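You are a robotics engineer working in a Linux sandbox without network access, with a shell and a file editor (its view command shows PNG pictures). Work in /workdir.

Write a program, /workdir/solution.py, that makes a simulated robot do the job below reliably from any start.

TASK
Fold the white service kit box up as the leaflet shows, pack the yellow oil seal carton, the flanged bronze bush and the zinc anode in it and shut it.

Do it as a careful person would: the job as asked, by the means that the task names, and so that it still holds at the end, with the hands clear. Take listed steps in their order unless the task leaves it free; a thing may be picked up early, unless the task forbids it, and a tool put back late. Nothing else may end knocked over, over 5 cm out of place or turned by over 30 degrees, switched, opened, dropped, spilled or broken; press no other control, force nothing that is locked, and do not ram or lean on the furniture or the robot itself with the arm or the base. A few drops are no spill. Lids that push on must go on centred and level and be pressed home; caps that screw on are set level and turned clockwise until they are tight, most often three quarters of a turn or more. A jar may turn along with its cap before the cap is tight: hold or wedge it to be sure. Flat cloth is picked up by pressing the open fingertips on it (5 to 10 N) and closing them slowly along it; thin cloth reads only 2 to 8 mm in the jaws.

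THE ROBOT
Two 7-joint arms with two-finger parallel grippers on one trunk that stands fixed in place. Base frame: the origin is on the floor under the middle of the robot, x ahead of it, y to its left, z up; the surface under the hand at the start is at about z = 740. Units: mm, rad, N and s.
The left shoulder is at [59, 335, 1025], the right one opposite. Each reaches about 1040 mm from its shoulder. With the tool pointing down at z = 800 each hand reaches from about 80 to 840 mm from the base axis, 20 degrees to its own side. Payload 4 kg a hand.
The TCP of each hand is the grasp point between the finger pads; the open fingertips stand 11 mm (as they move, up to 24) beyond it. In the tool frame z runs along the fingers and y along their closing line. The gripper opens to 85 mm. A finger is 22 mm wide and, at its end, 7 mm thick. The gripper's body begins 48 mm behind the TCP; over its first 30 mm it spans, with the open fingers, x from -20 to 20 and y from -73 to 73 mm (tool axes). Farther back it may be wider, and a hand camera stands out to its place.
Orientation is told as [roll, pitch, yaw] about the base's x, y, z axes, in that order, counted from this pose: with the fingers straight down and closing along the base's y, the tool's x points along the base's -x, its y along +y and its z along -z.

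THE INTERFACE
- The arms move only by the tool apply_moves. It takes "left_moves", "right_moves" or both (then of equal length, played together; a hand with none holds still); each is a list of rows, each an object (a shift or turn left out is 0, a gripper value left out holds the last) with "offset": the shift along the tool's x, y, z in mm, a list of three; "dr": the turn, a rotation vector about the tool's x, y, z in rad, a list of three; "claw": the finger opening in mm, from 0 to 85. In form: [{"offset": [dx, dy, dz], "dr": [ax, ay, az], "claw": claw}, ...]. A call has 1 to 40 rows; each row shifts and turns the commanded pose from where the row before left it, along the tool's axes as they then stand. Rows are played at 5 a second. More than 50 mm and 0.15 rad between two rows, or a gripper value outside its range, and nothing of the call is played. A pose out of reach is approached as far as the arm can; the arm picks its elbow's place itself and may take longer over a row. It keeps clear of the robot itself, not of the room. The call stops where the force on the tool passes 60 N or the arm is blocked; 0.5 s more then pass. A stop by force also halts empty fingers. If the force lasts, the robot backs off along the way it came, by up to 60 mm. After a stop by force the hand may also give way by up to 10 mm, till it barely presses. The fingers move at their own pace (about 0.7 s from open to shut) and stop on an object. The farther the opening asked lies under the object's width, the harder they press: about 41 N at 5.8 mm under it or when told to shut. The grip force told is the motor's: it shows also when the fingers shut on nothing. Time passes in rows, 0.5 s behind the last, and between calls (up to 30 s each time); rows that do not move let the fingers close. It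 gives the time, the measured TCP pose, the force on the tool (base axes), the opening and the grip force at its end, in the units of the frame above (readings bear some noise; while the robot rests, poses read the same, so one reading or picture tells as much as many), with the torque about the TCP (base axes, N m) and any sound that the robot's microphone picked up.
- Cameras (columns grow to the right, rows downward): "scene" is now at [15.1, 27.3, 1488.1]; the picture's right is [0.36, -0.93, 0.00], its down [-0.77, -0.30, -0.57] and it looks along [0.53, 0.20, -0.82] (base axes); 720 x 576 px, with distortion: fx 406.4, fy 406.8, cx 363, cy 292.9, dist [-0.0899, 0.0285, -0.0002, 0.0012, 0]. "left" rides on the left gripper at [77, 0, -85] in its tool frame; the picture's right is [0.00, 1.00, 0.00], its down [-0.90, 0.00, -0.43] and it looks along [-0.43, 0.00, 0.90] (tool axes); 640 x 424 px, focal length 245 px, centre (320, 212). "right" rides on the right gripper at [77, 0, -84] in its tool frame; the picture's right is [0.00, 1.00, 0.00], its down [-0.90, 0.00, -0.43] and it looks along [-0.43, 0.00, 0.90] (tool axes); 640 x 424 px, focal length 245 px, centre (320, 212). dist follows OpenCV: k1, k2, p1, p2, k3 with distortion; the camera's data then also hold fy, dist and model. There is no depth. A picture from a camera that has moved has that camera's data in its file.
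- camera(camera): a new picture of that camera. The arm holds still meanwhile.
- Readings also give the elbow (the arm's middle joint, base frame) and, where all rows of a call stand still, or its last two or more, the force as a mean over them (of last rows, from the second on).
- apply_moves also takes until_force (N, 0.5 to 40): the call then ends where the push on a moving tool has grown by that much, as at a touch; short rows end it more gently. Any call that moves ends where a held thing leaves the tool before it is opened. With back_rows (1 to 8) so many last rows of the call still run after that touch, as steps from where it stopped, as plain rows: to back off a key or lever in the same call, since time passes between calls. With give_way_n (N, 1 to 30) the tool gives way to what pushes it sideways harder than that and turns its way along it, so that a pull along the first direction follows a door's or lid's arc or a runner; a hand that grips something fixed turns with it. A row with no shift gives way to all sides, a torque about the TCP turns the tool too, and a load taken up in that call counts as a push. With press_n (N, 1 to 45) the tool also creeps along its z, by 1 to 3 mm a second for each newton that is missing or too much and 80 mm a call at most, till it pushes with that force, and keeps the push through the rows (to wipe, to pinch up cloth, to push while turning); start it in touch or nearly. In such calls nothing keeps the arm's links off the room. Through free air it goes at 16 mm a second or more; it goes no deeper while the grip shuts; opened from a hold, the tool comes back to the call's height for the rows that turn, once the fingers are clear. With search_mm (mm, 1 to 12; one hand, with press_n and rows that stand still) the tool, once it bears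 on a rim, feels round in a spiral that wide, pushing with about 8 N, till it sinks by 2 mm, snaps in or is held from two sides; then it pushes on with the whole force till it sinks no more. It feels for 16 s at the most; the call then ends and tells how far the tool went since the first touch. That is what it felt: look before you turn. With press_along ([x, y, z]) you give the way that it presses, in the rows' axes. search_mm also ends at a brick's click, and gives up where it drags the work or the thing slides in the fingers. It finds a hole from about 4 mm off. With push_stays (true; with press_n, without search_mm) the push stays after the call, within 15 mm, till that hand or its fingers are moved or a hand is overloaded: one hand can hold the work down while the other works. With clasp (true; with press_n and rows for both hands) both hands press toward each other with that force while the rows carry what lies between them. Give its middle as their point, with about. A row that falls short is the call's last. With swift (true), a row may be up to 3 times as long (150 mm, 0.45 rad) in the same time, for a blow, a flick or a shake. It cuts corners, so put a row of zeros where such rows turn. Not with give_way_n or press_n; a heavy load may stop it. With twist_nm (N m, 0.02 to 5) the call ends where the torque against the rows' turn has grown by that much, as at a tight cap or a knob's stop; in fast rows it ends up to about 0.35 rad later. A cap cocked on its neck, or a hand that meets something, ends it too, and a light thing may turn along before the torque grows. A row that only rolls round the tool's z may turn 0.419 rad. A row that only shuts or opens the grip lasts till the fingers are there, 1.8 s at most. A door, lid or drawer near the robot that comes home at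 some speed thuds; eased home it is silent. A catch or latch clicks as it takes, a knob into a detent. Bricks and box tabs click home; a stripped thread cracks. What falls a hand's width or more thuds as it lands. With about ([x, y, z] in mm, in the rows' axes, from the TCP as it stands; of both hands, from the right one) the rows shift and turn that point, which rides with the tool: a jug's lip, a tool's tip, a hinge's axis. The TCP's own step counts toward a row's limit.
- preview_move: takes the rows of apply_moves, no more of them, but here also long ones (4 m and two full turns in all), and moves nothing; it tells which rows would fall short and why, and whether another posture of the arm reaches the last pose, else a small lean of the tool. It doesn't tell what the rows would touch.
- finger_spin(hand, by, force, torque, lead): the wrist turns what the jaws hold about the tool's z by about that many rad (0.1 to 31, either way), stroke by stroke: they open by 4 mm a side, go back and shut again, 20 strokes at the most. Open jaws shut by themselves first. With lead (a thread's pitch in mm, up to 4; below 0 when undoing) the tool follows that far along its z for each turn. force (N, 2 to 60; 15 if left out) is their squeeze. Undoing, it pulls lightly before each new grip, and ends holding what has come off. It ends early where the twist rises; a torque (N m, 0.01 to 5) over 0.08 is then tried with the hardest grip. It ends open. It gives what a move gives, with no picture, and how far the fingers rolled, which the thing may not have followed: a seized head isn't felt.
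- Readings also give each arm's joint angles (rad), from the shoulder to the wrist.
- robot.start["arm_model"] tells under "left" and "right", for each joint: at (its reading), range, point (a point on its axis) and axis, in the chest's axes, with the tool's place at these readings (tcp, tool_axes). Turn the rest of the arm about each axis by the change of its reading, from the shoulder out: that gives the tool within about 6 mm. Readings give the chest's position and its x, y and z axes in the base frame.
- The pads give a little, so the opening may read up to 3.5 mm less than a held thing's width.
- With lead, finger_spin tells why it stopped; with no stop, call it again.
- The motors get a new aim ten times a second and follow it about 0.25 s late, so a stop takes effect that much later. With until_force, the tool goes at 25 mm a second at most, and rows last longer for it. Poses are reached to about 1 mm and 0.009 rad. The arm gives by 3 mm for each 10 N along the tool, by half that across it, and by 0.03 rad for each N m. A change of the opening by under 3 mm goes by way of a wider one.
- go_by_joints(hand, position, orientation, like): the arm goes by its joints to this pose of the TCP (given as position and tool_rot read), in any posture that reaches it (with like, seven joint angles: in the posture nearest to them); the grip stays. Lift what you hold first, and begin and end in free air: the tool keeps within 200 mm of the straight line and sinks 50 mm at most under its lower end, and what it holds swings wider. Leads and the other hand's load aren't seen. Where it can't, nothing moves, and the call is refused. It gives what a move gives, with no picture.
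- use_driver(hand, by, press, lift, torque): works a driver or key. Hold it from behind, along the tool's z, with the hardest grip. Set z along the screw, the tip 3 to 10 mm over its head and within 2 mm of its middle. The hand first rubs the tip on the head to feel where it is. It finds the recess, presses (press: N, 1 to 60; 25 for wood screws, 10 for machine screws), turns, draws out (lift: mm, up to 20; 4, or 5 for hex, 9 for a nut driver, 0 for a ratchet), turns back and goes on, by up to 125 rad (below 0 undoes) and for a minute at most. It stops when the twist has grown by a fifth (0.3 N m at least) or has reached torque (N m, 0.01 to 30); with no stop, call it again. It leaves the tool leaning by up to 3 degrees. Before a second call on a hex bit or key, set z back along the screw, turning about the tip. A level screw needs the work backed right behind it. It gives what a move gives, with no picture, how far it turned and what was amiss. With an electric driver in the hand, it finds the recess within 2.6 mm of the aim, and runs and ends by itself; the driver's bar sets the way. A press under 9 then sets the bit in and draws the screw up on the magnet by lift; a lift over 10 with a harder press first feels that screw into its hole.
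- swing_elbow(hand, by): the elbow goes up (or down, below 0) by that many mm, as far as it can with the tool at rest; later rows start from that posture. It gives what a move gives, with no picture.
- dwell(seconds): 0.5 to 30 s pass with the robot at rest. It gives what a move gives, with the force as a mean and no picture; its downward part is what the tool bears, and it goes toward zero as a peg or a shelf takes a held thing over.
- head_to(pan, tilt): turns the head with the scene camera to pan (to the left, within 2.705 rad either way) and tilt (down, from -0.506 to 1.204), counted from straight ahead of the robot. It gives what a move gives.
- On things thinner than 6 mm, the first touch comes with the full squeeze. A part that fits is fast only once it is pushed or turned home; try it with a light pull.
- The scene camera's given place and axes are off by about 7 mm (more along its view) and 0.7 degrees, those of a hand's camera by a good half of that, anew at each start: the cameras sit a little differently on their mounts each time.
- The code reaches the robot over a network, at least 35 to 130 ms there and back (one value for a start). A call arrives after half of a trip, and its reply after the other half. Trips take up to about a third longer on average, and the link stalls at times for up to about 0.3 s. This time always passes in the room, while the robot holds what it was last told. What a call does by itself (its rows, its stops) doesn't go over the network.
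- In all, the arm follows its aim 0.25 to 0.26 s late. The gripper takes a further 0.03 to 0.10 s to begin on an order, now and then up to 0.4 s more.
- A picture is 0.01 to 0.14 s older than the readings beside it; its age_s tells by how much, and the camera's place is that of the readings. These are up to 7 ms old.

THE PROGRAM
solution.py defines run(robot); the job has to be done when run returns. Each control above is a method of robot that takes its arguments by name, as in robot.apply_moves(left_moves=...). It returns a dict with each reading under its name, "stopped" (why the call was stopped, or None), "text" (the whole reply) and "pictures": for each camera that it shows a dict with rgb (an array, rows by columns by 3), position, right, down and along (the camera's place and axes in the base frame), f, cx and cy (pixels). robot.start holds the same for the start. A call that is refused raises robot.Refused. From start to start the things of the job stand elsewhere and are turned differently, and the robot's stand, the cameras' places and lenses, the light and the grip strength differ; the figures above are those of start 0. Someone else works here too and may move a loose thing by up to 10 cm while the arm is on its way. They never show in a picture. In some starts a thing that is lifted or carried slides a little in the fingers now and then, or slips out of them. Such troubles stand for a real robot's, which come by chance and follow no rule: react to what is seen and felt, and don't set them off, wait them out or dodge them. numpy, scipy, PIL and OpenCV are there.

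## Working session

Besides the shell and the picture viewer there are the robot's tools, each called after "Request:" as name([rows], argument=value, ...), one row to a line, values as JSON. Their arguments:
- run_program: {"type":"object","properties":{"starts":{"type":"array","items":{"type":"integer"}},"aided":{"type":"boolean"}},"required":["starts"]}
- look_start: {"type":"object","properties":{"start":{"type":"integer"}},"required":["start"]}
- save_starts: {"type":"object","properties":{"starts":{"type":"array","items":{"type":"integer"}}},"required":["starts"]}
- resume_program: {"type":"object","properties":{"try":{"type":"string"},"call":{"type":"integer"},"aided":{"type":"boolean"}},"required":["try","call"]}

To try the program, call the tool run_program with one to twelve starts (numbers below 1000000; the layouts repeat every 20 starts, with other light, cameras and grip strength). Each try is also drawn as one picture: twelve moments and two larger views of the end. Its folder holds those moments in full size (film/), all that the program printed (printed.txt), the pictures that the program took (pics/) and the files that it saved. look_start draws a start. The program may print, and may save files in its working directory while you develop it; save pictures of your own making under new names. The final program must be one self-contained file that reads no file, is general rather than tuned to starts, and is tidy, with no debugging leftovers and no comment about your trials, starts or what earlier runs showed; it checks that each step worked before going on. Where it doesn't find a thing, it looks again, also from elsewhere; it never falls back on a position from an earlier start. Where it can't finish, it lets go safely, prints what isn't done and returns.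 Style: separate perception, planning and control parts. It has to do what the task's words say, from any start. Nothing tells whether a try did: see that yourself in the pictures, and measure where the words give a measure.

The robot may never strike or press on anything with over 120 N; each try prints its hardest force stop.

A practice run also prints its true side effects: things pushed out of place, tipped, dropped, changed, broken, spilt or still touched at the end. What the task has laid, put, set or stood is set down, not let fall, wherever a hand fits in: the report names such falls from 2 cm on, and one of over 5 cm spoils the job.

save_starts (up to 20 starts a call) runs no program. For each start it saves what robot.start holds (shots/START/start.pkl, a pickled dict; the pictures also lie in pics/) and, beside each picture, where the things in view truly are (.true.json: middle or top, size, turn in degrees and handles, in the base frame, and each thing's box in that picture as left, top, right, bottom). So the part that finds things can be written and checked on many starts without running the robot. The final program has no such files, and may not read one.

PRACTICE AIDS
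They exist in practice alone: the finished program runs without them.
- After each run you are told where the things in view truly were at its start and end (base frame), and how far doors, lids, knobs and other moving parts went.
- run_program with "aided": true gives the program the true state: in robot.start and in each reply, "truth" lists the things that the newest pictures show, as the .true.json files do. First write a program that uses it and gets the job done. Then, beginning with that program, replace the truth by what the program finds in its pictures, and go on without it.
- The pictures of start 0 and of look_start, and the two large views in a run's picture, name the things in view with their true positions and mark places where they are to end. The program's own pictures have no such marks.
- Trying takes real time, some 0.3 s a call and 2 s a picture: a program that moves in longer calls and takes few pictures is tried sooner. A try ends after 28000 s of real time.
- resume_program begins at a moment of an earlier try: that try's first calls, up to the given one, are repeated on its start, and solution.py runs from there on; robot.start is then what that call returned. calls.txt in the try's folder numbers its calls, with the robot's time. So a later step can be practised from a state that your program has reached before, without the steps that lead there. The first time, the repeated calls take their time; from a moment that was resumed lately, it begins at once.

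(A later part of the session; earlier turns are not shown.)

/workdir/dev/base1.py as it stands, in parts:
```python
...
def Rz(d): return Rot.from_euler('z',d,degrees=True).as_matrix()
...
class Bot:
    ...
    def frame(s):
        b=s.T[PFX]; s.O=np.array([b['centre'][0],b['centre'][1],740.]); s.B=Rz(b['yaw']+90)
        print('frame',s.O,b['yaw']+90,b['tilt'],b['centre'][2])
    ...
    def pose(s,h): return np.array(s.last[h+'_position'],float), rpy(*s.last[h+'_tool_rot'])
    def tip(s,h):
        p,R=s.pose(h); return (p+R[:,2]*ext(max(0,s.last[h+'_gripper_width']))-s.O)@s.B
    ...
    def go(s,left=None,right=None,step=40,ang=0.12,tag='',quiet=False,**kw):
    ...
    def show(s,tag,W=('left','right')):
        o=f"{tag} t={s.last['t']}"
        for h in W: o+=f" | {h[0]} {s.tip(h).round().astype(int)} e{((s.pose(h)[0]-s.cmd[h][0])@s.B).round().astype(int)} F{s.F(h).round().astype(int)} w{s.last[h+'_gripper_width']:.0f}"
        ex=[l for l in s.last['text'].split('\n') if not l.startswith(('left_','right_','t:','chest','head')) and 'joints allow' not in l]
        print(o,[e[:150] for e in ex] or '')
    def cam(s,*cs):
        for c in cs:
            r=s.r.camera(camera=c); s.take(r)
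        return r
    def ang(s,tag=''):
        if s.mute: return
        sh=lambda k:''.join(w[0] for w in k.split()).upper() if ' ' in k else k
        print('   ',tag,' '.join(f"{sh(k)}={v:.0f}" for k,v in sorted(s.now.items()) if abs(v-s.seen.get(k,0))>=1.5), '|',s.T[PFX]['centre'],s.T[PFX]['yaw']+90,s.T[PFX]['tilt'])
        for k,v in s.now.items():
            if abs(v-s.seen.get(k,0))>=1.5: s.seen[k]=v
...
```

```bash
cd /workdir && ls && cat dev/base1.py && cat dev/steps3.py
```

```text
dev
pics
runs
shots
solution.py
start0
import numpy as np, cv2, json, pickle, re
from scipy.spatial.transform import Rotation as Rot
np.set_printoptions(precision=1,suppress=True,linewidth=200)
R0=np.diag([-1.,1.,-1.])
def rpy(r,p,y): return Rot.from_euler('xyz',[r,p,y]).as_matrix()@R0
def Rx(d): return Rot.from_euler('x',d,degrees=True).as_matrix()
def Ry(d): return Rot.from_euler('y',d,degrees=True).as_matrix()
def Rz(d): return Rot.from_euler('z',d,degrees=True).as_matrix()
def ext(w): return np.sqrt(57.5**2-(37-(85.4-w)/2)**2)-33
PFX='white service kit box'
class Bot:
    def __init__(s,robot):
        s.r=robot; s.last=robot.start; s.cmd={}; s.w={}; s.T={}; s.seen={}; s.mute=False
        s.O=np.zeros(3); s.B=np.eye(3)
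        for h in ('left','right'): s.sync(h); s.w[h]=s.last[h+'_gripper_width']
        s.take(robot.start)
    def take(s,r):
        t=r.get('truth')
        if t is None: return
        if isinstance(t,dict): t=t.get('things',[])
        for x in t: s.T[x['name']]=x
        s.now={x['name'].replace(PFX,'').strip():x['now'] for x in t if 'now' in x}
    def frame(s):
        b=s.T[PFX]; s.O=np.array([b['centre'][0],b['centre'][1],740.]); s.B=Rz(b['yaw']+90)
        print('frame',s.O,b['yaw']+90,b['tilt'],b['centre'][2])
    def sync(s,h): s.cmd[h]=s.pose(h)
    def pose(s,h): return np.array(s.last[h+'_position'],float), rpy(*s.last[h+'_tool_rot'])
    def tip(s,h):
        p,R=s.pose(h); return (p+R[:,2]*ext(max(0,s.last[h+'_gripper_width']))-s.O)@s.B
    def F(s,h): return np.array(s.last[h+'_force'])@s.B
    def P(s,q,Q=np.eye(3),w=0,off=(0,0,0)):
        """tip point q (box frame), Q turn from pointing down, w opening, off: point in the tool frame from the tips' middle"""
        R=s.B@Q@R0
        return (s.O+s.B@np.array(q,float)-R@(np.array([0,0,ext(w)])+np.array(off,float)),R,w)
    def go(s,left=None,right=None,step=40,ang=0.12,tag='',quiet=False,**kw):
        W={h:(w if isinstance(w,list) else [w]) for h,w in (('left',left),('right',right)) if w is not None}
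        for again in range(4):
            N=max(len(w) for w in W.values()); rows={h:[] for h in W}; idx=[]
            for k in range(N):
                n=1; seg={}
                for h,w in W.items():
                    q,Q,c=w[min(k,len(w)-1)]; p,R=s.cmd[h]
                    rv=Rot.from_matrix(R.T@Q).as_rotvec(); seg[h]=(q-p,rv,c)
                    n=max(n,int(np.ceil(max(np.linalg.norm(q-p)/step,np.linalg.norm(rv)/ang)-1e-6)))
                idx+=[k]*n
                for h,(d,rv,c) in seg.items():
                    p,R=s.cmd[h]
                    for i in range(n):
                        row={'offset':(R.T@d/n).tolist(),'dr':(rv/n).tolist()}
                        if c is not None: row['claw']=float(c); s.w[h]=c
                        rows[h].append(row); R=R@Rot.from_rotvec(rv/n).as_matrix()
                    s.cmd[h]=(p+d,R)
            for i in range(0,len(idx),40):
                s.last=s.r.apply_moves(**{h+'_moves':r[i:i+40] for h,r in rows.items()},**kw); s.take(s.last)
                if s.last['stopped']: break
            if not (quiet or s.mute) or s.last['stopped']: s.show(tag,W)
            if s.last['stopped'] or 'press_n' in kw:
                for h in W: s.sync(h)
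            if not (s.last['stopped'] and 'left the tool' in s.last['text']): break
            k=idx[min(len(idx)-1,i+int(re.search(r'stopped in row (\d+)',s.last['text']).group(1))-1)]
            W={h:w[min(k,len(w)-1):] for h,w in W.items()}
        for h in W:
            if np.linalg.norm(s.pose(h)[0]-s.cmd[h][0])>3.5 and np.linalg.norm(s.F(h))<2.5: print('   resync',h); s.sync(h)
        return s.last
    def show(s,tag,W=('left','right')):
        o=f"{tag} t={s.last['t']}"
        for h in W: o+=f" | {h[0]} {s.tip(h).round().astype(int)} e{((s.pose(h)[0]-s.cmd[h][0])@s.B).round().astype(int)} F{s.F(h).round().astype(int)} w{s.last[h+'_gripper_width']:.0f}"
        ex=[l for l in s.last['text'].split('\n') if not l.startswith(('left_','right_','t:','chest','head')) and 'joints allow' not in l]
        print(o,[e[:150] for e in ex] or '')
    def cam(s,*cs):
        for c in cs:
            r=s.r.camera(camera=c); s.take(r)
        return r
    def ang(s,tag=''):
        if s.mute: return
        sh=lambda k:''.join(w[0] for w in k.split()).upper() if ' ' in k else k
        print('   ',tag,' '.join(f"{sh(k)}={v:.0f}" for k,v in sorted(s.now.items()) if abs(v-s.seen.get(k,0))>=1.5), '|',s.T[PFX]['centre'],s.T[PFX]['yaw']+90,s.T[PFX]['tilt'])
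        for k,v in s.now.items():
            if abs(v-s.seen.get(k,0))>=1.5: s.seen[k]=v
    def dwell(s,t): s.last=s.r.dwell(seconds=t); s.take(s.last)
U=np.array([1.,0,0]); V=np.array([0,1.,0]); Z=np.array([0,0,1.]); I3=np.eye(3)
KL,KZ=1.4,2.3
def give(f): return np.array([f[0]/KL,f[1]/KL,f[2]/KZ])
def cs(a): return np.cos(np.radians(a)),np.sin(np.radians(a))
TIP=np.array([[x,y,z] for x in (-11,11) for y,z in ((-6,0),(6,0),(-11.5,6),(11.5,6))],float)
def support(n,Q): return np.max(-(TIP@Q.T)@n)
SG={'left':1,'right':-1}; OTHER={'left':'right','right':'left'}
def hold(b,h,q,Q,brace=np.zeros(3),N=33):
    q=np.array([q[0],q[1],support(-Z,Q)+2.6])
    b.go(**{h:[b.P(q+Z*10,Q)]},quiet=True)
    c=q-Z*9; b.go(**{h:[b.P(c,Q)]},step=8,tag='hold')
    for k in range(2):
        d=N*Z+brace-b.F(h)
        if np.linalg.norm(d)<4: break
        c=c-give(d); b.go(**{h:[b.P(c,Q)]},step=8,tag='hold')
def lift_edge(b,h,hinge,o,r,Q,N,T,top=60,da=5,half=6,dbg=False):
    P=b.P; edge=hinge+r*o-1.3*Z
    for attempt in range(3):
        b.go(**{h:[P(edge+o*(half+9)+Z*12,Q)]},quiet=True)
        b.go(**{h:[P(edge+o*(half+6)-Z*1.0,Q),P(edge+o*(half-1-N/KL)-Z*1.0,Q)]},step=6,tag='push')
        extra=1+np.clip((N-b.F(h)@o)/KL,-3,4)
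        W=[]
        for a in np.arange(0,top+0.1,da):
            c,s=cs(a); e=c*o+s*Z; n=-s*o+c*Z
            W.append(P(hinge+(r-extra)*e-1.3*n+o*half+give(-N*e+T*min(1,a/15)*n),Q))
        if dbg:
            for w in W[1::2]: b.go(**{h:w},step=6); b.ang()
        b.go(**{h:W[-1:] if dbg else W},step=6,tag='lift'); b.ang(); ok=b.F(h)@e>3
        c,s=cs(top); out=edge+o*(half+12)
        b.go(**{h:[P(hinge+o*(r*c+16)+Z*(r*s+6),Q),P(out+Z*(r*s),Q)]},step=15,quiet=True); b.ang()
        if ok: return True
    return False
def push_pt(hinge,o,r,Q,a,d=13,T=3.4,wide=11.5):
    c,s=cs(a); e=c*o+s*Z; n=-s*o+c*Z
    if a<=90: p=hinge+r*e-1.3*n+wide*o-d*Z
    else:
        p=hinge+(r-d)*e-1.3*n+wide*o
        p=p-n*((p-hinge)@n+1.3+support(-n,Q))
    p=p+give(T*n); p[2]=max(p[2],2)
    return p
def fold_panel(b,h,hinge,o,r,Q,top,T=3.6,Tend=11,wait=6):
    P=b.P
    lift_edge(b,h,hinge,o,r,Q,max(13,2.8*T),T)
    b.go(**{h:[P(hinge+o*(r+18)+Z*7,Q)]},step=20,quiet=True)
    W=[P(push_pt(hinge,o,r,Q,a,d=np.interp(a,[90,130],[13,8]),T=np.interp(a,[130,top],[T,Tend])),Q) for a in np.linspace(30,top,16)]
    b.go(**{h:W},step=10,quiet=True); b.dwell(wait); b.show('over',[h]); b.ang()
    b.go(**{h:[P(push_pt(hinge,o,r,Q,a,d=8,T=0),Q) for a in (130,110,90,75)]+[P(hinge+o*30+Z*(r+25),Q)]},step=20,quiet=True); b.ang()
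def fold_side(b,h): fold_panel(b,h,np.array([0,SG[h]*101.6,1.3]),SG[h]*V,43.1,I3,144)
def ear_pt(s,f,phi,Q,r=36,z=9):
    cp,sp=cs(phi); d=f*U*cp-s*V*sp; m=-f*U*sp-s*V*cp
    p=np.array([f*60.6,s*102.2,z])+r*d-1.3*m
    return p-m*support(-m,Q)+give(1.4*m)
def fold_ear(b,h,f,top=160):
    s=SG[h]; P=b.P; tilt=lambda p:Rx(-s*np.interp(p,[0,50,100],[6,6,0]))
    p0=np.array([f*96,s*134,9.])
    b.go(**{h:[P(p0+Z*58,tilt(0)),P(p0,tilt(0))]},step=30,quiet=True)
    W=[P(ear_pt(s,f,p,tilt(p)),tilt(p)) for p in np.linspace(0,top,16)]
    b.go(**{h:W+[W[-1]]*14},step=12,tag='ear'); b.ang()
    W=[ear_pt(s,f,p,I3) for p in (135,110,85,62)]
    b.go(**{h:[P(q,I3) for q in W+[W[-1]+Z*58]]},step=30,quiet=True); b.ang()
def nudge(b,h):
    s=SG[h]; o=s*V; hinge=np.array([0,s*101.6,1.3]); Q=I3; P=b.P
    W=[P(push_pt(hinge,o,43.1,Q,a,d=12,T=2),Q) for a in np.linspace(60,95,4)]
    b.go(**{h:[P(o*140+Z*70,Q),P(o*140+Z*30,Q)]},quiet=True)
    b.go(**{h:W},step=8,tag='nudge'); b.ang(); b.go(**{h:[P(o*130+Z*32,Q),P(o*130+Z*70,Q)]},quiet=True); b.ang()
def sides_ears(b):
    P=b.P
    b.go(left=P([0,50,100],Rx(-10)),right=P([0,-160,100]),quiet=True)
    hold(b,'left',[0,50],Rx(-10)); b.cam('scene')
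    fold_side(b,'right')
    b.go(left=[P([0,50,30],Rx(-10)),P([0,160,70])],right=[P([0,-135,70]),P([0,-45,70],Rx(10))],quiet=True)
    hold(b,'right',[0,-45],Rx(10))
    fold_side(b,'left')
    fold_ear(b,'left',-1); fold_ear(b,'left',1); nudge(b,'left')
    b.go(left=[P([0,100,70]),P([0,100,70]),P([0,45,70],Rx(-10))],right=[P([0,-45,70],Rx(10)),P([0,-135,70]),P([0,-135,70])],quiet=True)
    hold(b,'left',[0,45],Rx(-10))
    fold_ear(b,'right',1); fold_ear(b,'right',-1); nudge(b,'right')
    b.go(left=[P([0,45,70],Rx(-10)),P([60,120,200])],right=[P([-20,-130,70]),P([60,-120,200])],quiet=True)
    b.cam('scene'); b.ang()
def release(b,h,then=None):
    p,R=b.pose(h); w=b.w[h]
    b.go(**{h:[(p,R,w),(p+Z*15,R,w)]+(then or [])},step=15,quiet=True)
```

```bash
cd /workdir && cat dev/steps4.py && echo ------- && cat dev/e17.py && echo ------- && cat dev/e18.py && echo ------ && cat dev/e19.py && cat dev/v.py && cat dev/p.sh && cat dev/geo.py
```

```text
def chain(a,t,i,r):
    p=np.array([-64.1,0,1.3])
    for L,g in ((43.1,a),(7,a+t),(r,a+t+i)):
        c,s=cs(g); p=p+L*(-c*U+s*Z); n=s*U+c*Z
    return p-1.3*n,n
def front(b,turn=True):
    P=b.P; Q=Rz(90); H=Ry(15)@Rx(-12)@Rz(180); v=-20*V; hinge=np.array([-64.1,0,1.3])+v; o=-U
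    if turn: b.go(left=[P([60,120,150],Rz(90)),P([50,90,120],Rz(170)),P([35,45,90],H)],right=[P([-60,-100,150],Rz(-90)),P([-120,-60,120],Rz(-180)),P([-175,-20,90],Q)],ang=0.149,tag='turn')
    b.mute=True; hold(b,'left',[-20,30],H,brace=4*V,N=36); b.cam('scene')
    h0=hinge-v; N=12; r=76; e0=h0+r*o-1.3*Z-V*(97+11)
    b.go(right=[P(e0-V*10+Z*40,Q),P(e0-V*8+Z*10,Q)],quiet=True)
    b.go(right=[P(e0-V*6-Z*1,Q),P(e0+V*N/KL-Z*1,Q)],step=6,tag='push')
    extra=np.clip((N+b.F('right')@(V+0.6*Z))/KL,-3,4); W=[]
    for a in np.arange(0,46,5):
        c,s=cs(a); e=c*o+s*Z; n=-s*o+c*Z
        W.append(P(h0+r*e-1.3*n-V*(108-extra)+give(N*V+3.5*min(1,a/15)*n),Q))
    b.go(right=W,step=7,tag='lift'); b.ang()
    b.go(right=[P(h0+r*e-V*122,Q),P(h0+o*112+Z*60-V*122,Q),P(hinge+o*112+Z*35,Q),P(hinge+o*112+Z*2,Q)],step=25,tag='round'); b.ang()
    release(b,'left',[P([28,35,25],H)]); b.cam('scene'); b.frame(); hold(b,'left',[28,35],H,brace=4*U)
    W=[]
    for a in np.linspace(10,90,13):
        c,s=cs(a); p=push_pt(hinge,o,91,Q,a,d=np.interp(a,[40,80],[14,22]),T=3.2)
        W.append(P(p-give(np.interp(a,[30,65],[7,0])*(c*o+s*Z)),Q))
    b.go(right=W,step=12,tag='up'); b.ang()
    def top(a,t,i,r,F):
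        p,n=chain(a,t,i,r); return P(p+v-n*support(-n,Q)+give(F*n),Q)
    b.go(right=[top(90,t,10,np.interp(t,[0,75],[20,30]),7) for t in np.linspace(5,75,8)],step=8,tag='over'); b.ang()
    b.go(right=[top(82,55,7,30,3),top(72,45,5,30,1.5)],step=8,tag='back'); b.ang()
    b.go(right=[top(*k) for k in ((78,55,7,30,3.5),(84,68,10,30,5))],step=8,tag='again'); b.ang()
    b.mute=False
    def pin(a,t,i,F,w=None,out=None,r=30):
        p,n=chain(a,t,i,r); g=90-(a+t+i-90)
        if g>0: p=p+Z*np.tan(np.radians(g))*6
        if w is None: w=p[0]-out
        return P(p+v-U*w/2+give(F*n)*[0,0,1],Q,w)
    b.go(right=[pin(84,68,10,5,w=w) for w in (6,12,18,24,30,36,42,48,48)],step=8,tag='open'); b.ang(); b.cam('right'); b.ang()
    b.go(right=[pin(85,80,12,6,w=52,r=32),pin(85,90,12,7,w=54,r=35),pin(87,95,17,7,out=-72,r=36)],step=8,tag='flat'); b.ang()
    for i,F in ((28,8),(40,8),(52,7),(62,5)):
        b.go(right=[pin(89,96,i,F,out=-66,r=37)]*2,step=8,tag=f'i{i}'); b.ang()
    b.go(right=[P(v+[-60.6,0,11],Q,3)]*5,step=8,tag='pinch'); b.ang(); print(b.last['right_grasp_force'])
    for z in (5,0):
        b.go(right=[P(v+[-60.6,0,z],Q,6)],step=8,tag='seat'); b.ang()
        if b.tip('right')[2]<6: break
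    b.cam('right'); p,R=b.pose('right')
    b.go(right=[(p+Z*3,R,6)]+[(p+Z*3,R,30)]*3+[P(v+[-60.6,0,70],Q,30)],tag='off'); b.ang(); b.cam('right'); b.ang()
-------
def run(robot):
    b=Bot(robot); b.cam('scene'); b.frame(); sides_ears(b); b.frame(); front(b)
-------
def run(robot):
    b=Bot(robot); b.cam('scene'); b.frame(); front(b,False)
------
def run(robot):
    b=Bot(robot); b.cam('scene'); b.frame(); b.ang()
    p,R=b.pose('right'); c=b.O+b.B@np.array([-64.1,0,1.3]); ax=b.B@V
    for th in (-4,-8,0,3,-4,-8,0,3,-4,-8,0):
        T=Rot.from_rotvec(np.radians(th)*ax).as_matrix()
        b.go(right=[(c+T@(p-c),T@R,0)]*2,ang=0.04,tag=f'th{th}'); b.ang()
    b.cam('right')
#!/usr/bin/env python3
"""v.py RUN name[:x0,y0,x1,y1[:scale]] ... -> pics/o.png"""
import sys,glob,cv2,numpy as np
a=sys.argv[1:]
runs=sorted(glob.glob('/workdir/runs/*')); run=runs[-1] if a[0]=='-' else [r for r in runs if r.split('/')[-1].startswith(a[0])][0]
ims=[]; cols=3
for n in a[1:]:
    if n.startswith('c='): cols=int(n[2:]); continue
    p=n.split(':'); fs=sorted(glob.glob(f'{run}/pics/{p[0]}*.png')+glob.glob(f'{run}/{p[0]}*.png'))
    for f in fs:
        im=cv2.imread(f)
        if 'scene' not in f and '/pics/' in f: im=im[::-1,::-1]
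        if len(p)>1 and p[1]: x0,y0,x1,y1=map(int,p[1].split(',')); im=im[y0:y1,x0:x1]
        if len(p)>2: im=cv2.resize(im,None,fx=float(p[2]),fy=float(p[2]),interpolation=cv2.INTER_CUBIC if float(p[2])>1 else cv2.INTER_AREA)
        im=im.copy(); cv2.putText(im,f.split('/')[-1][:-4],(3,14),0,0.5,(0,255,255),1); ims.append(im)
H=max(i.shape[0] for i in ims); W=max(i.shape[1] for i in ims); cols=min(cols,len(ims))
out=np.zeros((H*((len(ims)+cols-1)//cols),W*cols,3),np.uint8)
for k,i in enumerate(ims): out[k//cols*H:k//cols*H+i.shape[0],k%cols*W:k%cols*W+i.shape[1]]=i
cv2.imwrite('/workdir/pics/o.png',out); print(run,out.shape)
#!/bin/bash
cat $(ls -d /workdir/runs/* | tail -1)/printed.txt | sed 's/right /R/g; s/left /L/g; s/back /b/g; s/front /f/g'
import numpy as np, cv2, json, pickle
def load_pic(base):
    d=json.load(open(base+'.json')); d={k:(np.array(v) if isinstance(v,list) else v) for k,v in d.items()}
    d['rgb']=cv2.imread(base+'.png')[:,:,::-1].copy(); return d
def KD(p):
    K=np.array([[p['f'],0,p['cx']],[0,p.get('fy',p['f']),p['cy']],[0,0,1.]]); D=np.array(p.get('dist',np.zeros(5)),float); return K,D
def Rc(p): return np.array([p['right'],p['down'],p['along']],float)
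def proj(p,X):
    X=np.asarray(X,float).reshape(-1,3); c=(X-p['position'])@Rc(p).T
    K,D=KD(p); x=c[:,0]/c[:,2]; y=c[:,1]/c[:,2]; r2=x*x+y*y
    k=1+D[0]*r2+D[1]*r2*r2+D[4]*r2**3
    xd=x*k+2*D[2]*x*y+D[3]*(r2+2*x*x); yd=y*k+D[2]*(r2+2*y*y)+2*D[3]*x*y
    return np.stack([K[0,0]*xd+K[0,2],K[1,1]*yd+K[1,2]],1)
def back(p,uv,z):
    K,D=KD(p); n=cv2.undistortPoints(np.asarray(uv,float).reshape(-1,1,2),K,D).reshape(-1,2)
    d=np.c_[n,np.ones(len(n))]@Rc(p); return p['position']+d*((z-p['position'][2])/d[:,2])[:,None]
def ortho(p,O,ex,ey,W,H,res):
    u,v=np.meshgrid((np.arange(W)-W/2)*res,(np.arange(H)-H/2)*res)
    X=np.array(O,float)+u[...,None]*np.array(ex,float)+v[...,None]*np.array(ey,float)
    m=proj(p,X).reshape(H,W,2).astype(np.float32)
    return cv2.remap(p['rgb'],m[...,0],m[...,1],cv2.INTER_CUBIC)
```

Request:
resume_program(try="029_start8", call=78, aided=true)

```text
start 8: the program ran to its end; ended at 180 s after 13 calls; force stops 0; side effects: kit box is still touched; kit box front is still touched; kit box inner is still touched; picture: runs/030_start8/film.png
truly, at the start (base frame, mm): white service kit box middle [449.0, 151.0, 741.0], turned -91.0 degrees; yellow oil seal carton middle [484.0, -127.0, 753.0], turned -95.0 degrees; white service kit box inside top [450.0, 151.0, 743.0], turned -91.0 degrees; flanged bronze bush middle [402.0, -119.0, 755.0], turned -95.0 degrees; zinc anode middle [323.0, -112.0, 753.0], turned -95.0 degrees; orange towel middle [630.0, -391.0, 761.0]; white service kit box back wall middle [534.0, 149.0, 741.0], turned to -0.0 degrees (shut 90.0, open 0.0); white service kit box lid middle [615.0, 147.0, 741.0], turned to -0.0 degrees (shut 90.0, open 0.0); white service kit box left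 back ear middle [537.0, 271.0, 741.0], turned to 0.0 degrees (shut 90.0, open 0.0); white service kit box left side middle [452.0, 274.0, 741.0], turned to 0.0 degrees (shut 90.0, open 0.0); white service kit box left lid wing middle [620.0, 259.0, 741.0], turned to 0.0 degrees (shut 90.0, open 0.0); white service kit box right back ear middle [531.0, 26.0, 741.0], turned to 0.0 degrees (shut 90.0, open 0.0); white service kit box front wall middle [363.0, 153.0, 741.0], turned to -0.0 degrees (shut 90.0, open 0.0); white service kit box right side middle [446.0, 28.0, 741.0], turned to 0.0 degrees (shut 90.0, open 0.0); white service kit box right lid wing middle [615.0, 34.0, 741.0], turned to 0.0 degrees (shut 90.0, open 0.0); white service kit box lid flap middle [691.0, 145.0, 741.0], turned to 0.0 degrees (shut 90.0, open 0.0)
truly, at the end (base frame, mm): white service kit box middle [450.0, 154.0, 742.0], turned -92.0 degrees; yellow oil seal carton middle [484.0, -127.0, 753.0], turned -95.0 degrees; white service kit box inside top [452.0, 154.0, 743.0], turned -92.0 degrees; flanged bronze bush middle [402.0, -119.0, 755.0], turned -95.0 degrees; zinc anode middle [323.0, -112.0, 753.0], turned -95.0 degrees; white service kit box inner wall middle [392.0, 156.0, 765.0], turned to 103.5 degrees (shut 90.0, open 0.0); white service kit box wall top middle [389.0, 156.0, 785.0], turned to 77.0 degrees (shut 90.0, open 0.0); white service kit box front wall middle [386.0, 156.0, 763.0], turned to 90.0 degrees (shut 90.0, open 0.0); white service kit box left back ear middle [515.0, 229.0, 763.0], turned to 86.9 degrees (shut 90.0, open 0.0); white service kit box right front ear middle [386.0, 81.0, 763.0], turned to 89.6 degrees (shut 90.0, open 0.0); white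 service kit box back wall middle [536.0, 150.0, 742.0], turned to 0.0 degrees (shut 90.0, open 0.0); white service kit box left side middle [454.0, 256.0, 763.0], turned to 89.0 degrees (shut 90.0, open 0.0); white service kit box left front ear middle [392.0, 231.0, 763.0], turned to 89.6 degrees (shut 90.0, open 0.0); white service kit box right side middle [446.0, 52.0, 763.0], turned to 89.2 degrees (shut 90.0, open 0.0); white service kit box right back ear middle [509.0, 74.0, 763.0], turned to 87.5 degrees (shut 90.0, open 0.0); white service kit box lid middle [616.0, 147.0, 742.0], turned to 0.0 degrees (shut 90.0, open 0.0)
truly, parts that move: white service kit box back wall turns from 90 (shut) to 0 (open) degrees: -0 at the start, -0.2 to 0.8 on the way, 0 at the end; white service kit box lid turns from 90 (shut) to 0 (open) degrees: -0 at the start, -0.1 to -0 on the way, 0 at the end; white service kit box left back ear turns from 90 (shut) to 0 (open) degrees: 0 at the start, 0 to 87.1 on the way, 86.9 at the end; white service kit box left side turns from 90 (shut) to 0 (open) degrees: 0 at the start, 0 to 90.7 on the way, 89 at the end; white service kit box left lid wing turns from 90 (shut) to 0 (open) degrees: 0 at the start, 0 to 0 on the way, 0 at the end; white service kit box right back ear turns from 90 (shut) to 0 (open) degrees: 0 at the start, 0 to 87.8 on the way, 87.5 at the end; white service kit box front wall turns from 90 (shut) to 0 (open) degrees: -0 at the start, -0 to 92.9 on the way, 90 at the end; white service kit box right side turns from 90 (shut) to 0 (open) degrees: 0 at the start, 0 to 90.7 on the way, 89.2 at the end
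frame [446. 154. 740.] -2.0 1 742.0
     FW=88 LBE=87 LFE=90 LS=90 RBE=88 RFE=90 RS=90 WT=87 | [446.0, 154.0, 742.0] -2.0 1
th-4 t=166.0 | r [-58 -20  11] e[-1 -1 -2] F[-2  0  3] w11 
     WT=70 | [448.0, 154.0, 742.0] -2.0 0
th-8 t=167.2 | r [-59 -20  11] e[ 0 -1 -2] F[1 1 1] w11 
      | [448.0, 153.0, 744.0] -2.0 2
th0 t=169.0 | r [-56 -20  10] e[ 0 -1 -1] F[ 0 -1  5] w9 
     FW=90 WT=73 | [451.0, 153.0, 741.0] -2.0 0
th3 t=170.2 | r [-56 -20  11] e[-1  0  0] F[-3 -2  5] w10 
      | [451.0, 154.0, 742.0] -2.0 0
th-4 t=171.8 | r [-56 -20  10] e[ 1  0 -2] F[1 1 3] w10 
      | [451.0, 154.0, 743.0] -2.0 2
th-8 t=173.0 | r [-57 -20  11] e[ 2  0 -2] F[6 1 0] w11 
      | [450.0, 153.0, 745.0] -3.0 3
th0 t=174.7 | r [-57 -20  10] e[ 0 -1 -2] F[-1 -1  3] w9 
     WT=75 | [450.0, 153.0, 742.0] -2.0 0
th3 t=175.9 | r [-56 -20  11] e[-1 -1  0] F[-2 -1  4] w10 
      | [451.0, 153.0, 742.0] -2.0 1
th-4 t=177.6 | r [-57 -20  10] e[ 1  0 -2] F[2 1 1] w10 
      | [450.0, 153.0, 743.0] -2.0 2
th-8 t=178.8 | r [-57 -20  10] e[ 1 -1 -2] F[ 3 -1  1] w10 
      | [450.0, 153.0, 745.0] -3.0 3
th0 t=180.4 | r [-57 -20  10] e[-1  0 -2] F[1 0 2] w9 
     WT=77 | [450.0, 154.0, 741.0] -2.0 0
```

View /workdir/pics/leaf2.png

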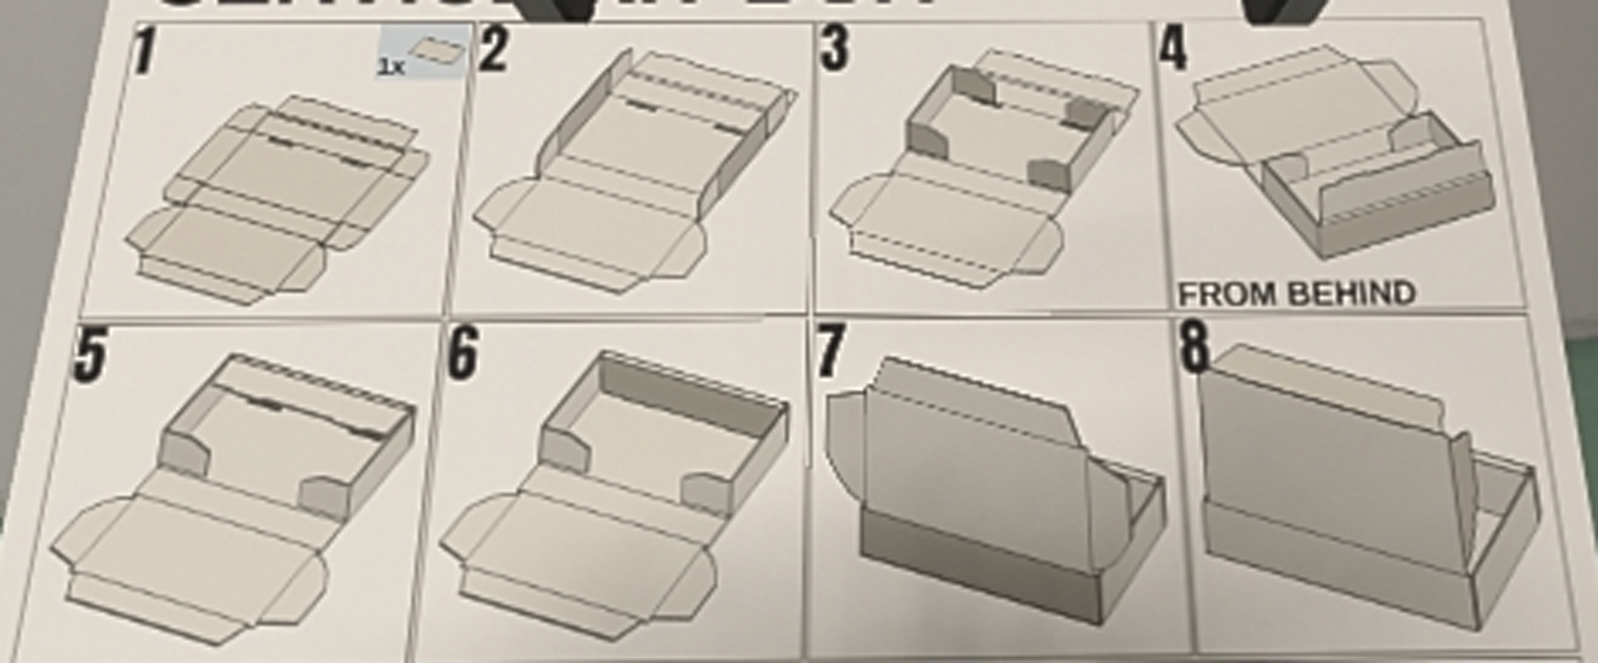

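```bash
cd /workdir && tail -16 runs/030_start8/calls.txt | cut -c1-150; cat > dev/e20.py <<'E'
def run(robot):
    b=Bot(robot); b.cam('scene'); b.frame(); b.ang(); b.show('s')
    p,R=b.pose('right')
    for d in (3,6,9,12,15,18):
        b.go(right=[(p-Z*d,R,0)]*2,tag=f'd{d}'); b.ang()
        if b.tip('right')[2]<5: break
    b.go(right=[(p,R,0)]*2,tag='up'); b.ang()
    b.go(right=[(p,R,30)]*4+[(p+Z*55,R,30)],tag='off'); b.ang(); b.cam('right'); b.ang(); b.cam('scene'); b.ang()
E
cat dev/base1.py dev/steps3.py dev/steps4.py dev/e20.py > solution.py
```

```text
76 161.5 s apply_moves
77 162.5 s apply_moves
78 164.1 s apply_moves
79 164.2 s camera
80 166.0 s apply_moves
81 167.2 s apply_moves
82 169.0 s apply_moves
83 170.2 s apply_moves
84 171.8 s apply_moves
85 173.0 s apply_moves
86 174.7 s apply_moves
87 175.9 s apply_moves
88 177.6 s apply_moves
89 178.8 s apply_moves
90 180.4 s apply_moves
91 180.5 s camera
```

Request:
resume_program(try="030_start8", call=82, aided=true)

```text
start 8: the program ran to its end; ended at 179 s after 11 calls; force stops 0; side effects: kit box is still touched; picture: runs/031_start8/film.png
truly, at the start (base frame, mm): white service kit box middle [449.0, 151.0, 741.0], turned -91.0 degrees; yellow oil seal carton middle [484.0, -127.0, 753.0], turned -95.0 degrees; white service kit box inside top [450.0, 151.0, 743.0], turned -91.0 degrees; flanged bronze bush middle [402.0, -119.0, 755.0], turned -95.0 degrees; zinc anode middle [323.0, -112.0, 753.0], turned -95.0 degrees; orange towel middle [630.0, -391.0, 761.0]; white service kit box back wall middle [534.0, 149.0, 741.0], turned to -0.0 degrees (shut 90.0, open 0.0); white service kit box lid middle [615.0, 147.0, 741.0], turned to -0.0 degrees (shut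 90.0, open 0.0); white service kit box left back ear middle [537.0, 271.0, 741.0], turned to 0.0 degrees (shut 90.0, open 0.0); white service kit box left side middle [452.0, 274.0, 741.0], turned to 0.0 degrees (shut 90.0, open 0.0); white service kit box left lid wing middle [620.0, 259.0, 741.0], turned to 0.0 degrees (shut 90.0, open 0.0); white service kit box right back ear middle [531.0, 26.0, 741.0], turned to 0.0 degrees (shut 90.0, open 0.0); white service kit box front wall middle [363.0, 153.0, 741.0], turned to -0.0 degrees (shut 90.0, open 0.0); white service kit box right side middle [446.0, 28.0, 741.0], turned to 0.0 degrees (shut 90.0, open 0.0); white service kit box right lid wing middle [615.0, 34.0, 741.0], turned to 0.0 degrees (shut 90.0, open 0.0); white service kit box lid flap middle [691.0, 145.0, 741.0], turned to 0.0 degrees (shut 90.0, open 0.0)
truly, at the end (base frame, mm): white service kit box middle [451.0, 154.0, 741.0], turned -92.0 degrees; yellow oil seal carton middle [484.0, -127.0, 753.0], turned -95.0 degrees; white service kit box inside top [453.0, 154.0, 743.0], turned -92.0 degrees; flanged bronze bush middle [402.0, -119.0, 755.0], turned -95.0 degrees; zinc anode middle [323.0, -112.0, 753.0], turned -95.0 degrees; white service kit box wall top middle [390.0, 156.0, 785.0], turned to 78.7 degrees (shut 90.0, open 0.0); white service kit box left back ear middle [516.0, 229.0, 763.0], turned to 86.9 degrees (shut 90.0, open 0.0); white service kit box inner wall middle [394.0, 156.0, 765.0], turned to 100.2 degrees (shut 90.0, open 0.0); white service kit box front wall middle [387.0, 156.0, 763.0], turned to 89.4 degrees (shut 90.0, open 0.0); white service kit box back wall middle [537.0, 151.0, 741.0], turned to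 0.0 degrees (shut 90.0, open 0.0); white service kit box left side middle [455.0, 256.0, 763.0], turned to 88.9 degrees (shut 90.0, open 0.0); white service kit box right front ear middle [387.0, 82.0, 763.0], turned to 89.5 degrees (shut 90.0, open 0.0); white service kit box right back ear middle [510.0, 74.0, 763.0], turned to 87.5 degrees (shut 90.0, open 0.0); white service kit box right side middle [447.0, 52.0, 763.0], turned to 89.1 degrees (shut 90.0, open 0.0); white service kit box lid middle [617.0, 148.0, 742.0], turned to 0.0 degrees (shut 90.0, open 0.0); white service kit box left lid wing middle [624.0, 261.0, 742.0], turned to 0.0 degrees (shut 90.0, open 0.0)
truly, parts that move: white service kit box back wall turns from 90 (shut) to 0 (open) degrees: -0 at the start, -0.2 to 0.8 on the way, 0 at the end; white service kit box lid turns from 90 (shut) to 0 (open) degrees: -0 at the start, -0 to -0 on the way, 0 at the end; white service kit box left back ear turns from 90 (shut) to 0 (open) degrees: 0 at the start, 0 to 87 on the way, 86.9 at the end; white service kit box left side turns from 90 (shut) to 0 (open) degrees: 0 at the start, 0 to 89.5 on the way, 88.9 at the end; white service kit box left lid wing turns from 90 (shut) to 0 (open) degrees: 0 at the start, 0 to 0 on the way, 0 at the end; white service kit box right back ear turns from 90 (shut) to 0 (open) degrees: 0 at the start, 0 to 87.7 on the way, 87.5 at the end; white service kit box front wall turns from 90 (shut) to 0 (open) degrees: -0 at the start, -0 to 90.1 on the way, 89.4 at the end; white service kit box right side turns from 90 (shut) to 0 (open) degrees: 0 at the start, 0 to 89.6 on the way, 89.1 at the end
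frame [451. 153. 740.] -2.0 0 742.0
     FW=90 IW=108 LBE=87 LS=89 RBE=88 RFE=90 RS=89 WT=73 | [451.0, 153.0, 742.0] -2.0 0
s t=169.0 | l [27 35  6] e[0 0 0] F[1 1 1] w0 | r [-61 -19  11] e[0 0 0] F[ 0 -2  4] w9 
d3 t=170.2 | r [-61 -19  10] e[0 0 3] F[-1 -1  6] w9 
      | [451.0, 154.0, 741.0] -2.0 0
d6 t=171.2 | r [-61 -19  10] e[0 0 6] F[-2 -3 12] w9 
      | [451.0, 154.0, 741.0] -2.0 0
d9 t=172.2 | r [-61 -19  10] e[0 0 9] F[-4 -5 18] w9 
      | [451.0, 154.0, 741.0] -2.0 0
d12 t=173.2 | r [-61 -19  10] e[ 0  0 12] F[-5 -6 23] w9 
     IW=106 WT=74 | [451.0, 154.0, 741.0] -2.0 0
d15 t=174.2 | r [-61 -19  10] e[ 0  0 14] F[-5 -8 28] w9 
      | [451.0, 154.0, 741.0] -2.0 0
d18 t=175.2 | r [-61 -19  10] e[ 0  0 17] F[ -6 -10  32] w9 
     IW=103 WT=78 | [451.0, 154.0, 741.0] -2.0 0
up t=176.2 | r [-61 -19  10] e[ 0  1 -1] F[-1  0  3] w9 
      | [451.0, 154.0, 742.0] -2.0 0
off t=178.8 | r [-62 -19  65] e[ 0  0 -1] F[-1  0  0] w30 
     IW=100 | [451.0, 154.0, 741.0] -2.0 0
      | [451.0, 154.0, 741.0] -2.0 0
      | [451.0, 154.0, 741.0] -2.0 0
```

```bash
cd /workdir && tail -5 runs/031_start8/calls.txt | cut -c1-150; cat > dev/e21.py <<'E'
def run(robot):
    b=Bot(robot); b.cam('scene'); b.frame(); b.ang(); b.show('s')
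    P=b.P; Q=Rz(90); v=-20*V
    b.go(right=[P(v+[-60,0,60],Q,0)]*5,tag='shut')
    for z in (46,42,38,34,30,26):
        b.go(right=[P(v+[-60,0,z],Q,0)]*2,step=8,tag=f'z{z}'); b.ang()
    b.go(right=[P(v+[-60,0,70],Q,0)],step=15,tag='off'); b.ang(); b.cam('right'); b.ang(); b.cam('scene'); b.ang()
E
cat dev/base1.py dev/steps3.py dev/steps4.py dev/e21.py > solution.py
```

```text
89 175.2 s apply_moves
90 176.2 s apply_moves
91 178.8 s apply_moves
92 178.9 s camera
93 179.0 s camera
```

Request:
resume_program(try="031_start8", call=91, aided=true)

```text
start 8: the program ran to its end; ended at 188 s after 11 calls; force stops 0; side effects: kit box is still touched; picture: runs/032_start8/film.png
truly, at the start (base frame, mm): white service kit box middle [449.0, 151.0, 741.0], turned -91.0 degrees; yellow oil seal carton middle [484.0, -127.0, 753.0], turned -95.0 degrees; white service kit box inside top [450.0, 151.0, 743.0], turned -91.0 degrees; flanged bronze bush middle [402.0, -119.0, 755.0], turned -95.0 degrees; zinc anode middle [323.0, -112.0, 753.0], turned -95.0 degrees; orange towel middle [630.0, -391.0, 761.0]; white service kit box back wall middle [534.0, 149.0, 741.0], turned to -0.0 degrees (shut 90.0, open 0.0); white service kit box lid middle [615.0, 147.0, 741.0], turned to -0.0 degrees (shut 90.0, open 0.0); white service kit box left back ear middle [537.0, 271.0, 741.0], turned to 0.0 degrees (shut 90.0, open 0.0); white service kit box left side middle [452.0, 274.0, 741.0], turned to 0.0 degrees (shut 90.0, open 0.0); white service kit box left lid wing middle [620.0, 259.0, 741.0], turned to 0.0 degrees (shut 90.0, open 0.0); white service kit box right back ear middle [531.0, 26.0, 741.0], turned to 0.0 degrees (shut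 90.0, open 0.0); white service kit box front wall middle [363.0, 153.0, 741.0], turned to -0.0 degrees (shut 90.0, open 0.0); white service kit box right side middle [446.0, 28.0, 741.0], turned to 0.0 degrees (shut 90.0, open 0.0); white service kit box right lid wing middle [615.0, 34.0, 741.0], turned to 0.0 degrees (shut 90.0, open 0.0); white service kit box lid flap middle [691.0, 145.0, 741.0], turned to 0.0 degrees (shut 90.0, open 0.0)
truly, at the end (base frame, mm): white service kit box middle [451.0, 154.0, 741.0], turned -92.0 degrees; yellow oil seal carton middle [484.0, -127.0, 753.0], turned -95.0 degrees; white service kit box inside top [453.0, 154.0, 743.0], turned -92.0 degrees; flanged bronze bush middle [402.0, -119.0, 755.0], turned -95.0 degrees; zinc anode middle [323.0, -112.0, 753.0], turned -95.0 degrees; white service kit box left back ear middle [516.0, 229.0, 763.0], turned to 86.9 degrees (shut 90.0, open 0.0); white service kit box wall top middle [390.0, 157.0, 785.0], turned to 90.4 degrees (shut 90.0, open 0.0); white service kit box back wall middle [537.0, 151.0, 741.0], turned to -0.0 degrees (shut 90.0, open 0.0); white service kit box left side middle [455.0, 256.0, 763.0], turned to 89.2 degrees (shut 90.0, open 0.0); white service kit box inner wall middle [394.0, 156.0, 763.0], turned to 88.7 degrees (shut 90.0, open 0.0); white service kit box front wall middle [387.0, 157.0, 763.0], turned to 89.3 degrees (shut 90.0, open 0.0); white service kit box right front ear middle [387.0, 82.0, 763.0], turned to 89.5 degrees (shut 90.0, open 0.0); white service kit box right back ear middle [510.0, 75.0, 763.0], turned to 87.5 degrees (shut 90.0, open 0.0); white service kit box right side middle [447.0, 53.0, 763.0], turned to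 89.2 degrees (shut 90.0, open 0.0); white service kit box lid middle [617.0, 148.0, 742.0], turned to 0.0 degrees (shut 90.0, open 0.0); white service kit box left lid wing middle [624.0, 261.0, 742.0], turned to 0.0 degrees (shut 90.0, open 0.0)
truly, parts that move: white service kit box back wall turns from 90 (shut) to 0 (open) degrees: -0 at the start, -0.2 to 0.8 on the way, -0 at the end; white service kit box lid turns from 90 (shut) to 0 (open) degrees: -0 at the start, -0 to -0 on the way, 0 at the end; white service kit box left back ear turns from 90 (shut) to 0 (open) degrees: 0 at the start, 0 to 87 on the way, 86.9 at the end; white service kit box left side turns from 90 (shut) to 0 (open) degrees: 0 at the start, 0 to 89.5 on the way, 89.2 at the end; white service kit box left lid wing turns from 90 (shut) to 0 (open) degrees: 0 at the start, 0 to 0 on the way, 0 at the end; white service kit box right back ear turns from 90 (shut) to 0 (open) degrees: 0 at the start, 0 to 87.7 on the way, 87.5 at the end; white service kit box front wall turns from 90 (shut) to 0 (open) degrees: -0 at the start, -0 to 90.7 on the way, 89.3 at the end; white service kit box right side turns from 90 (shut) to 0 (open) degrees: 0 at the start, 0 to 89.6 on the way, 89.2 at the end
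frame [451. 154. 740.] -2.0 0 741.0
     FW=89 IW=100 LBE=87 LS=89 RBE=88 RFE=90 RS=89 WT=79 | [451.0, 154.0, 741.0] -2.0 0
s t=178.8 | l [27 34  6] e[0 0 0] F[1 0 1] w0 | r [-62 -20  65] e[0 0 0] F[1 0 0] w30 
shut t=180.6 | r [-60 -20  59] e[ 0  0 -1] F[ 0 -1  0] w0 
z46 t=181.8 | r [-59 -21  47] e[ 1 -1  1] F[0 0 2] w0 ['heard: click, click']
     IW=98 WT=81 | [451.0, 154.0, 741.0] -2.0 0
z42 t=182.8 | r [-59 -21  46] e[ 1 -1  4] F[-2 -2  8] w0 
      | [451.0, 154.0, 741.0] -2.0 0
z38 t=183.8 | r [-58 -21  46] e[ 2 -1  8] F[-1 -3 13] w0 
      | [451.0, 154.0, 741.0] -2.0 0
z34 t=184.8 | r [-58 -20  46] e[ 2 -1 12] F[-3 -6 19] w0 
     IW=94 WT=85 | [451.0, 154.0, 741.0] -2.0 0
z30 t=185.8 | r [-58 -20  45] e[ 2 -1 15] F[-4 -8 27] w0 
     IW=90 WT=89 | [451.0, 154.0, 741.0] -2.0 0
z26 t=186.8 | r [-58 -20  45] e[ 2  0 19] F[ -5 -10  32] w0 
      | [451.0, 154.0, 741.0] -2.0 0
off t=188.0 | r [-59 -20  70] e[1 1 0] F[1 1 0] w0 
     IW=89 WT=90 | [451.0, 154.0, 741.0] -2.0 0
      | [451.0, 154.0, 741.0] -2.0 0
      | [451.0, 154.0, 741.0] -2.0 0
```

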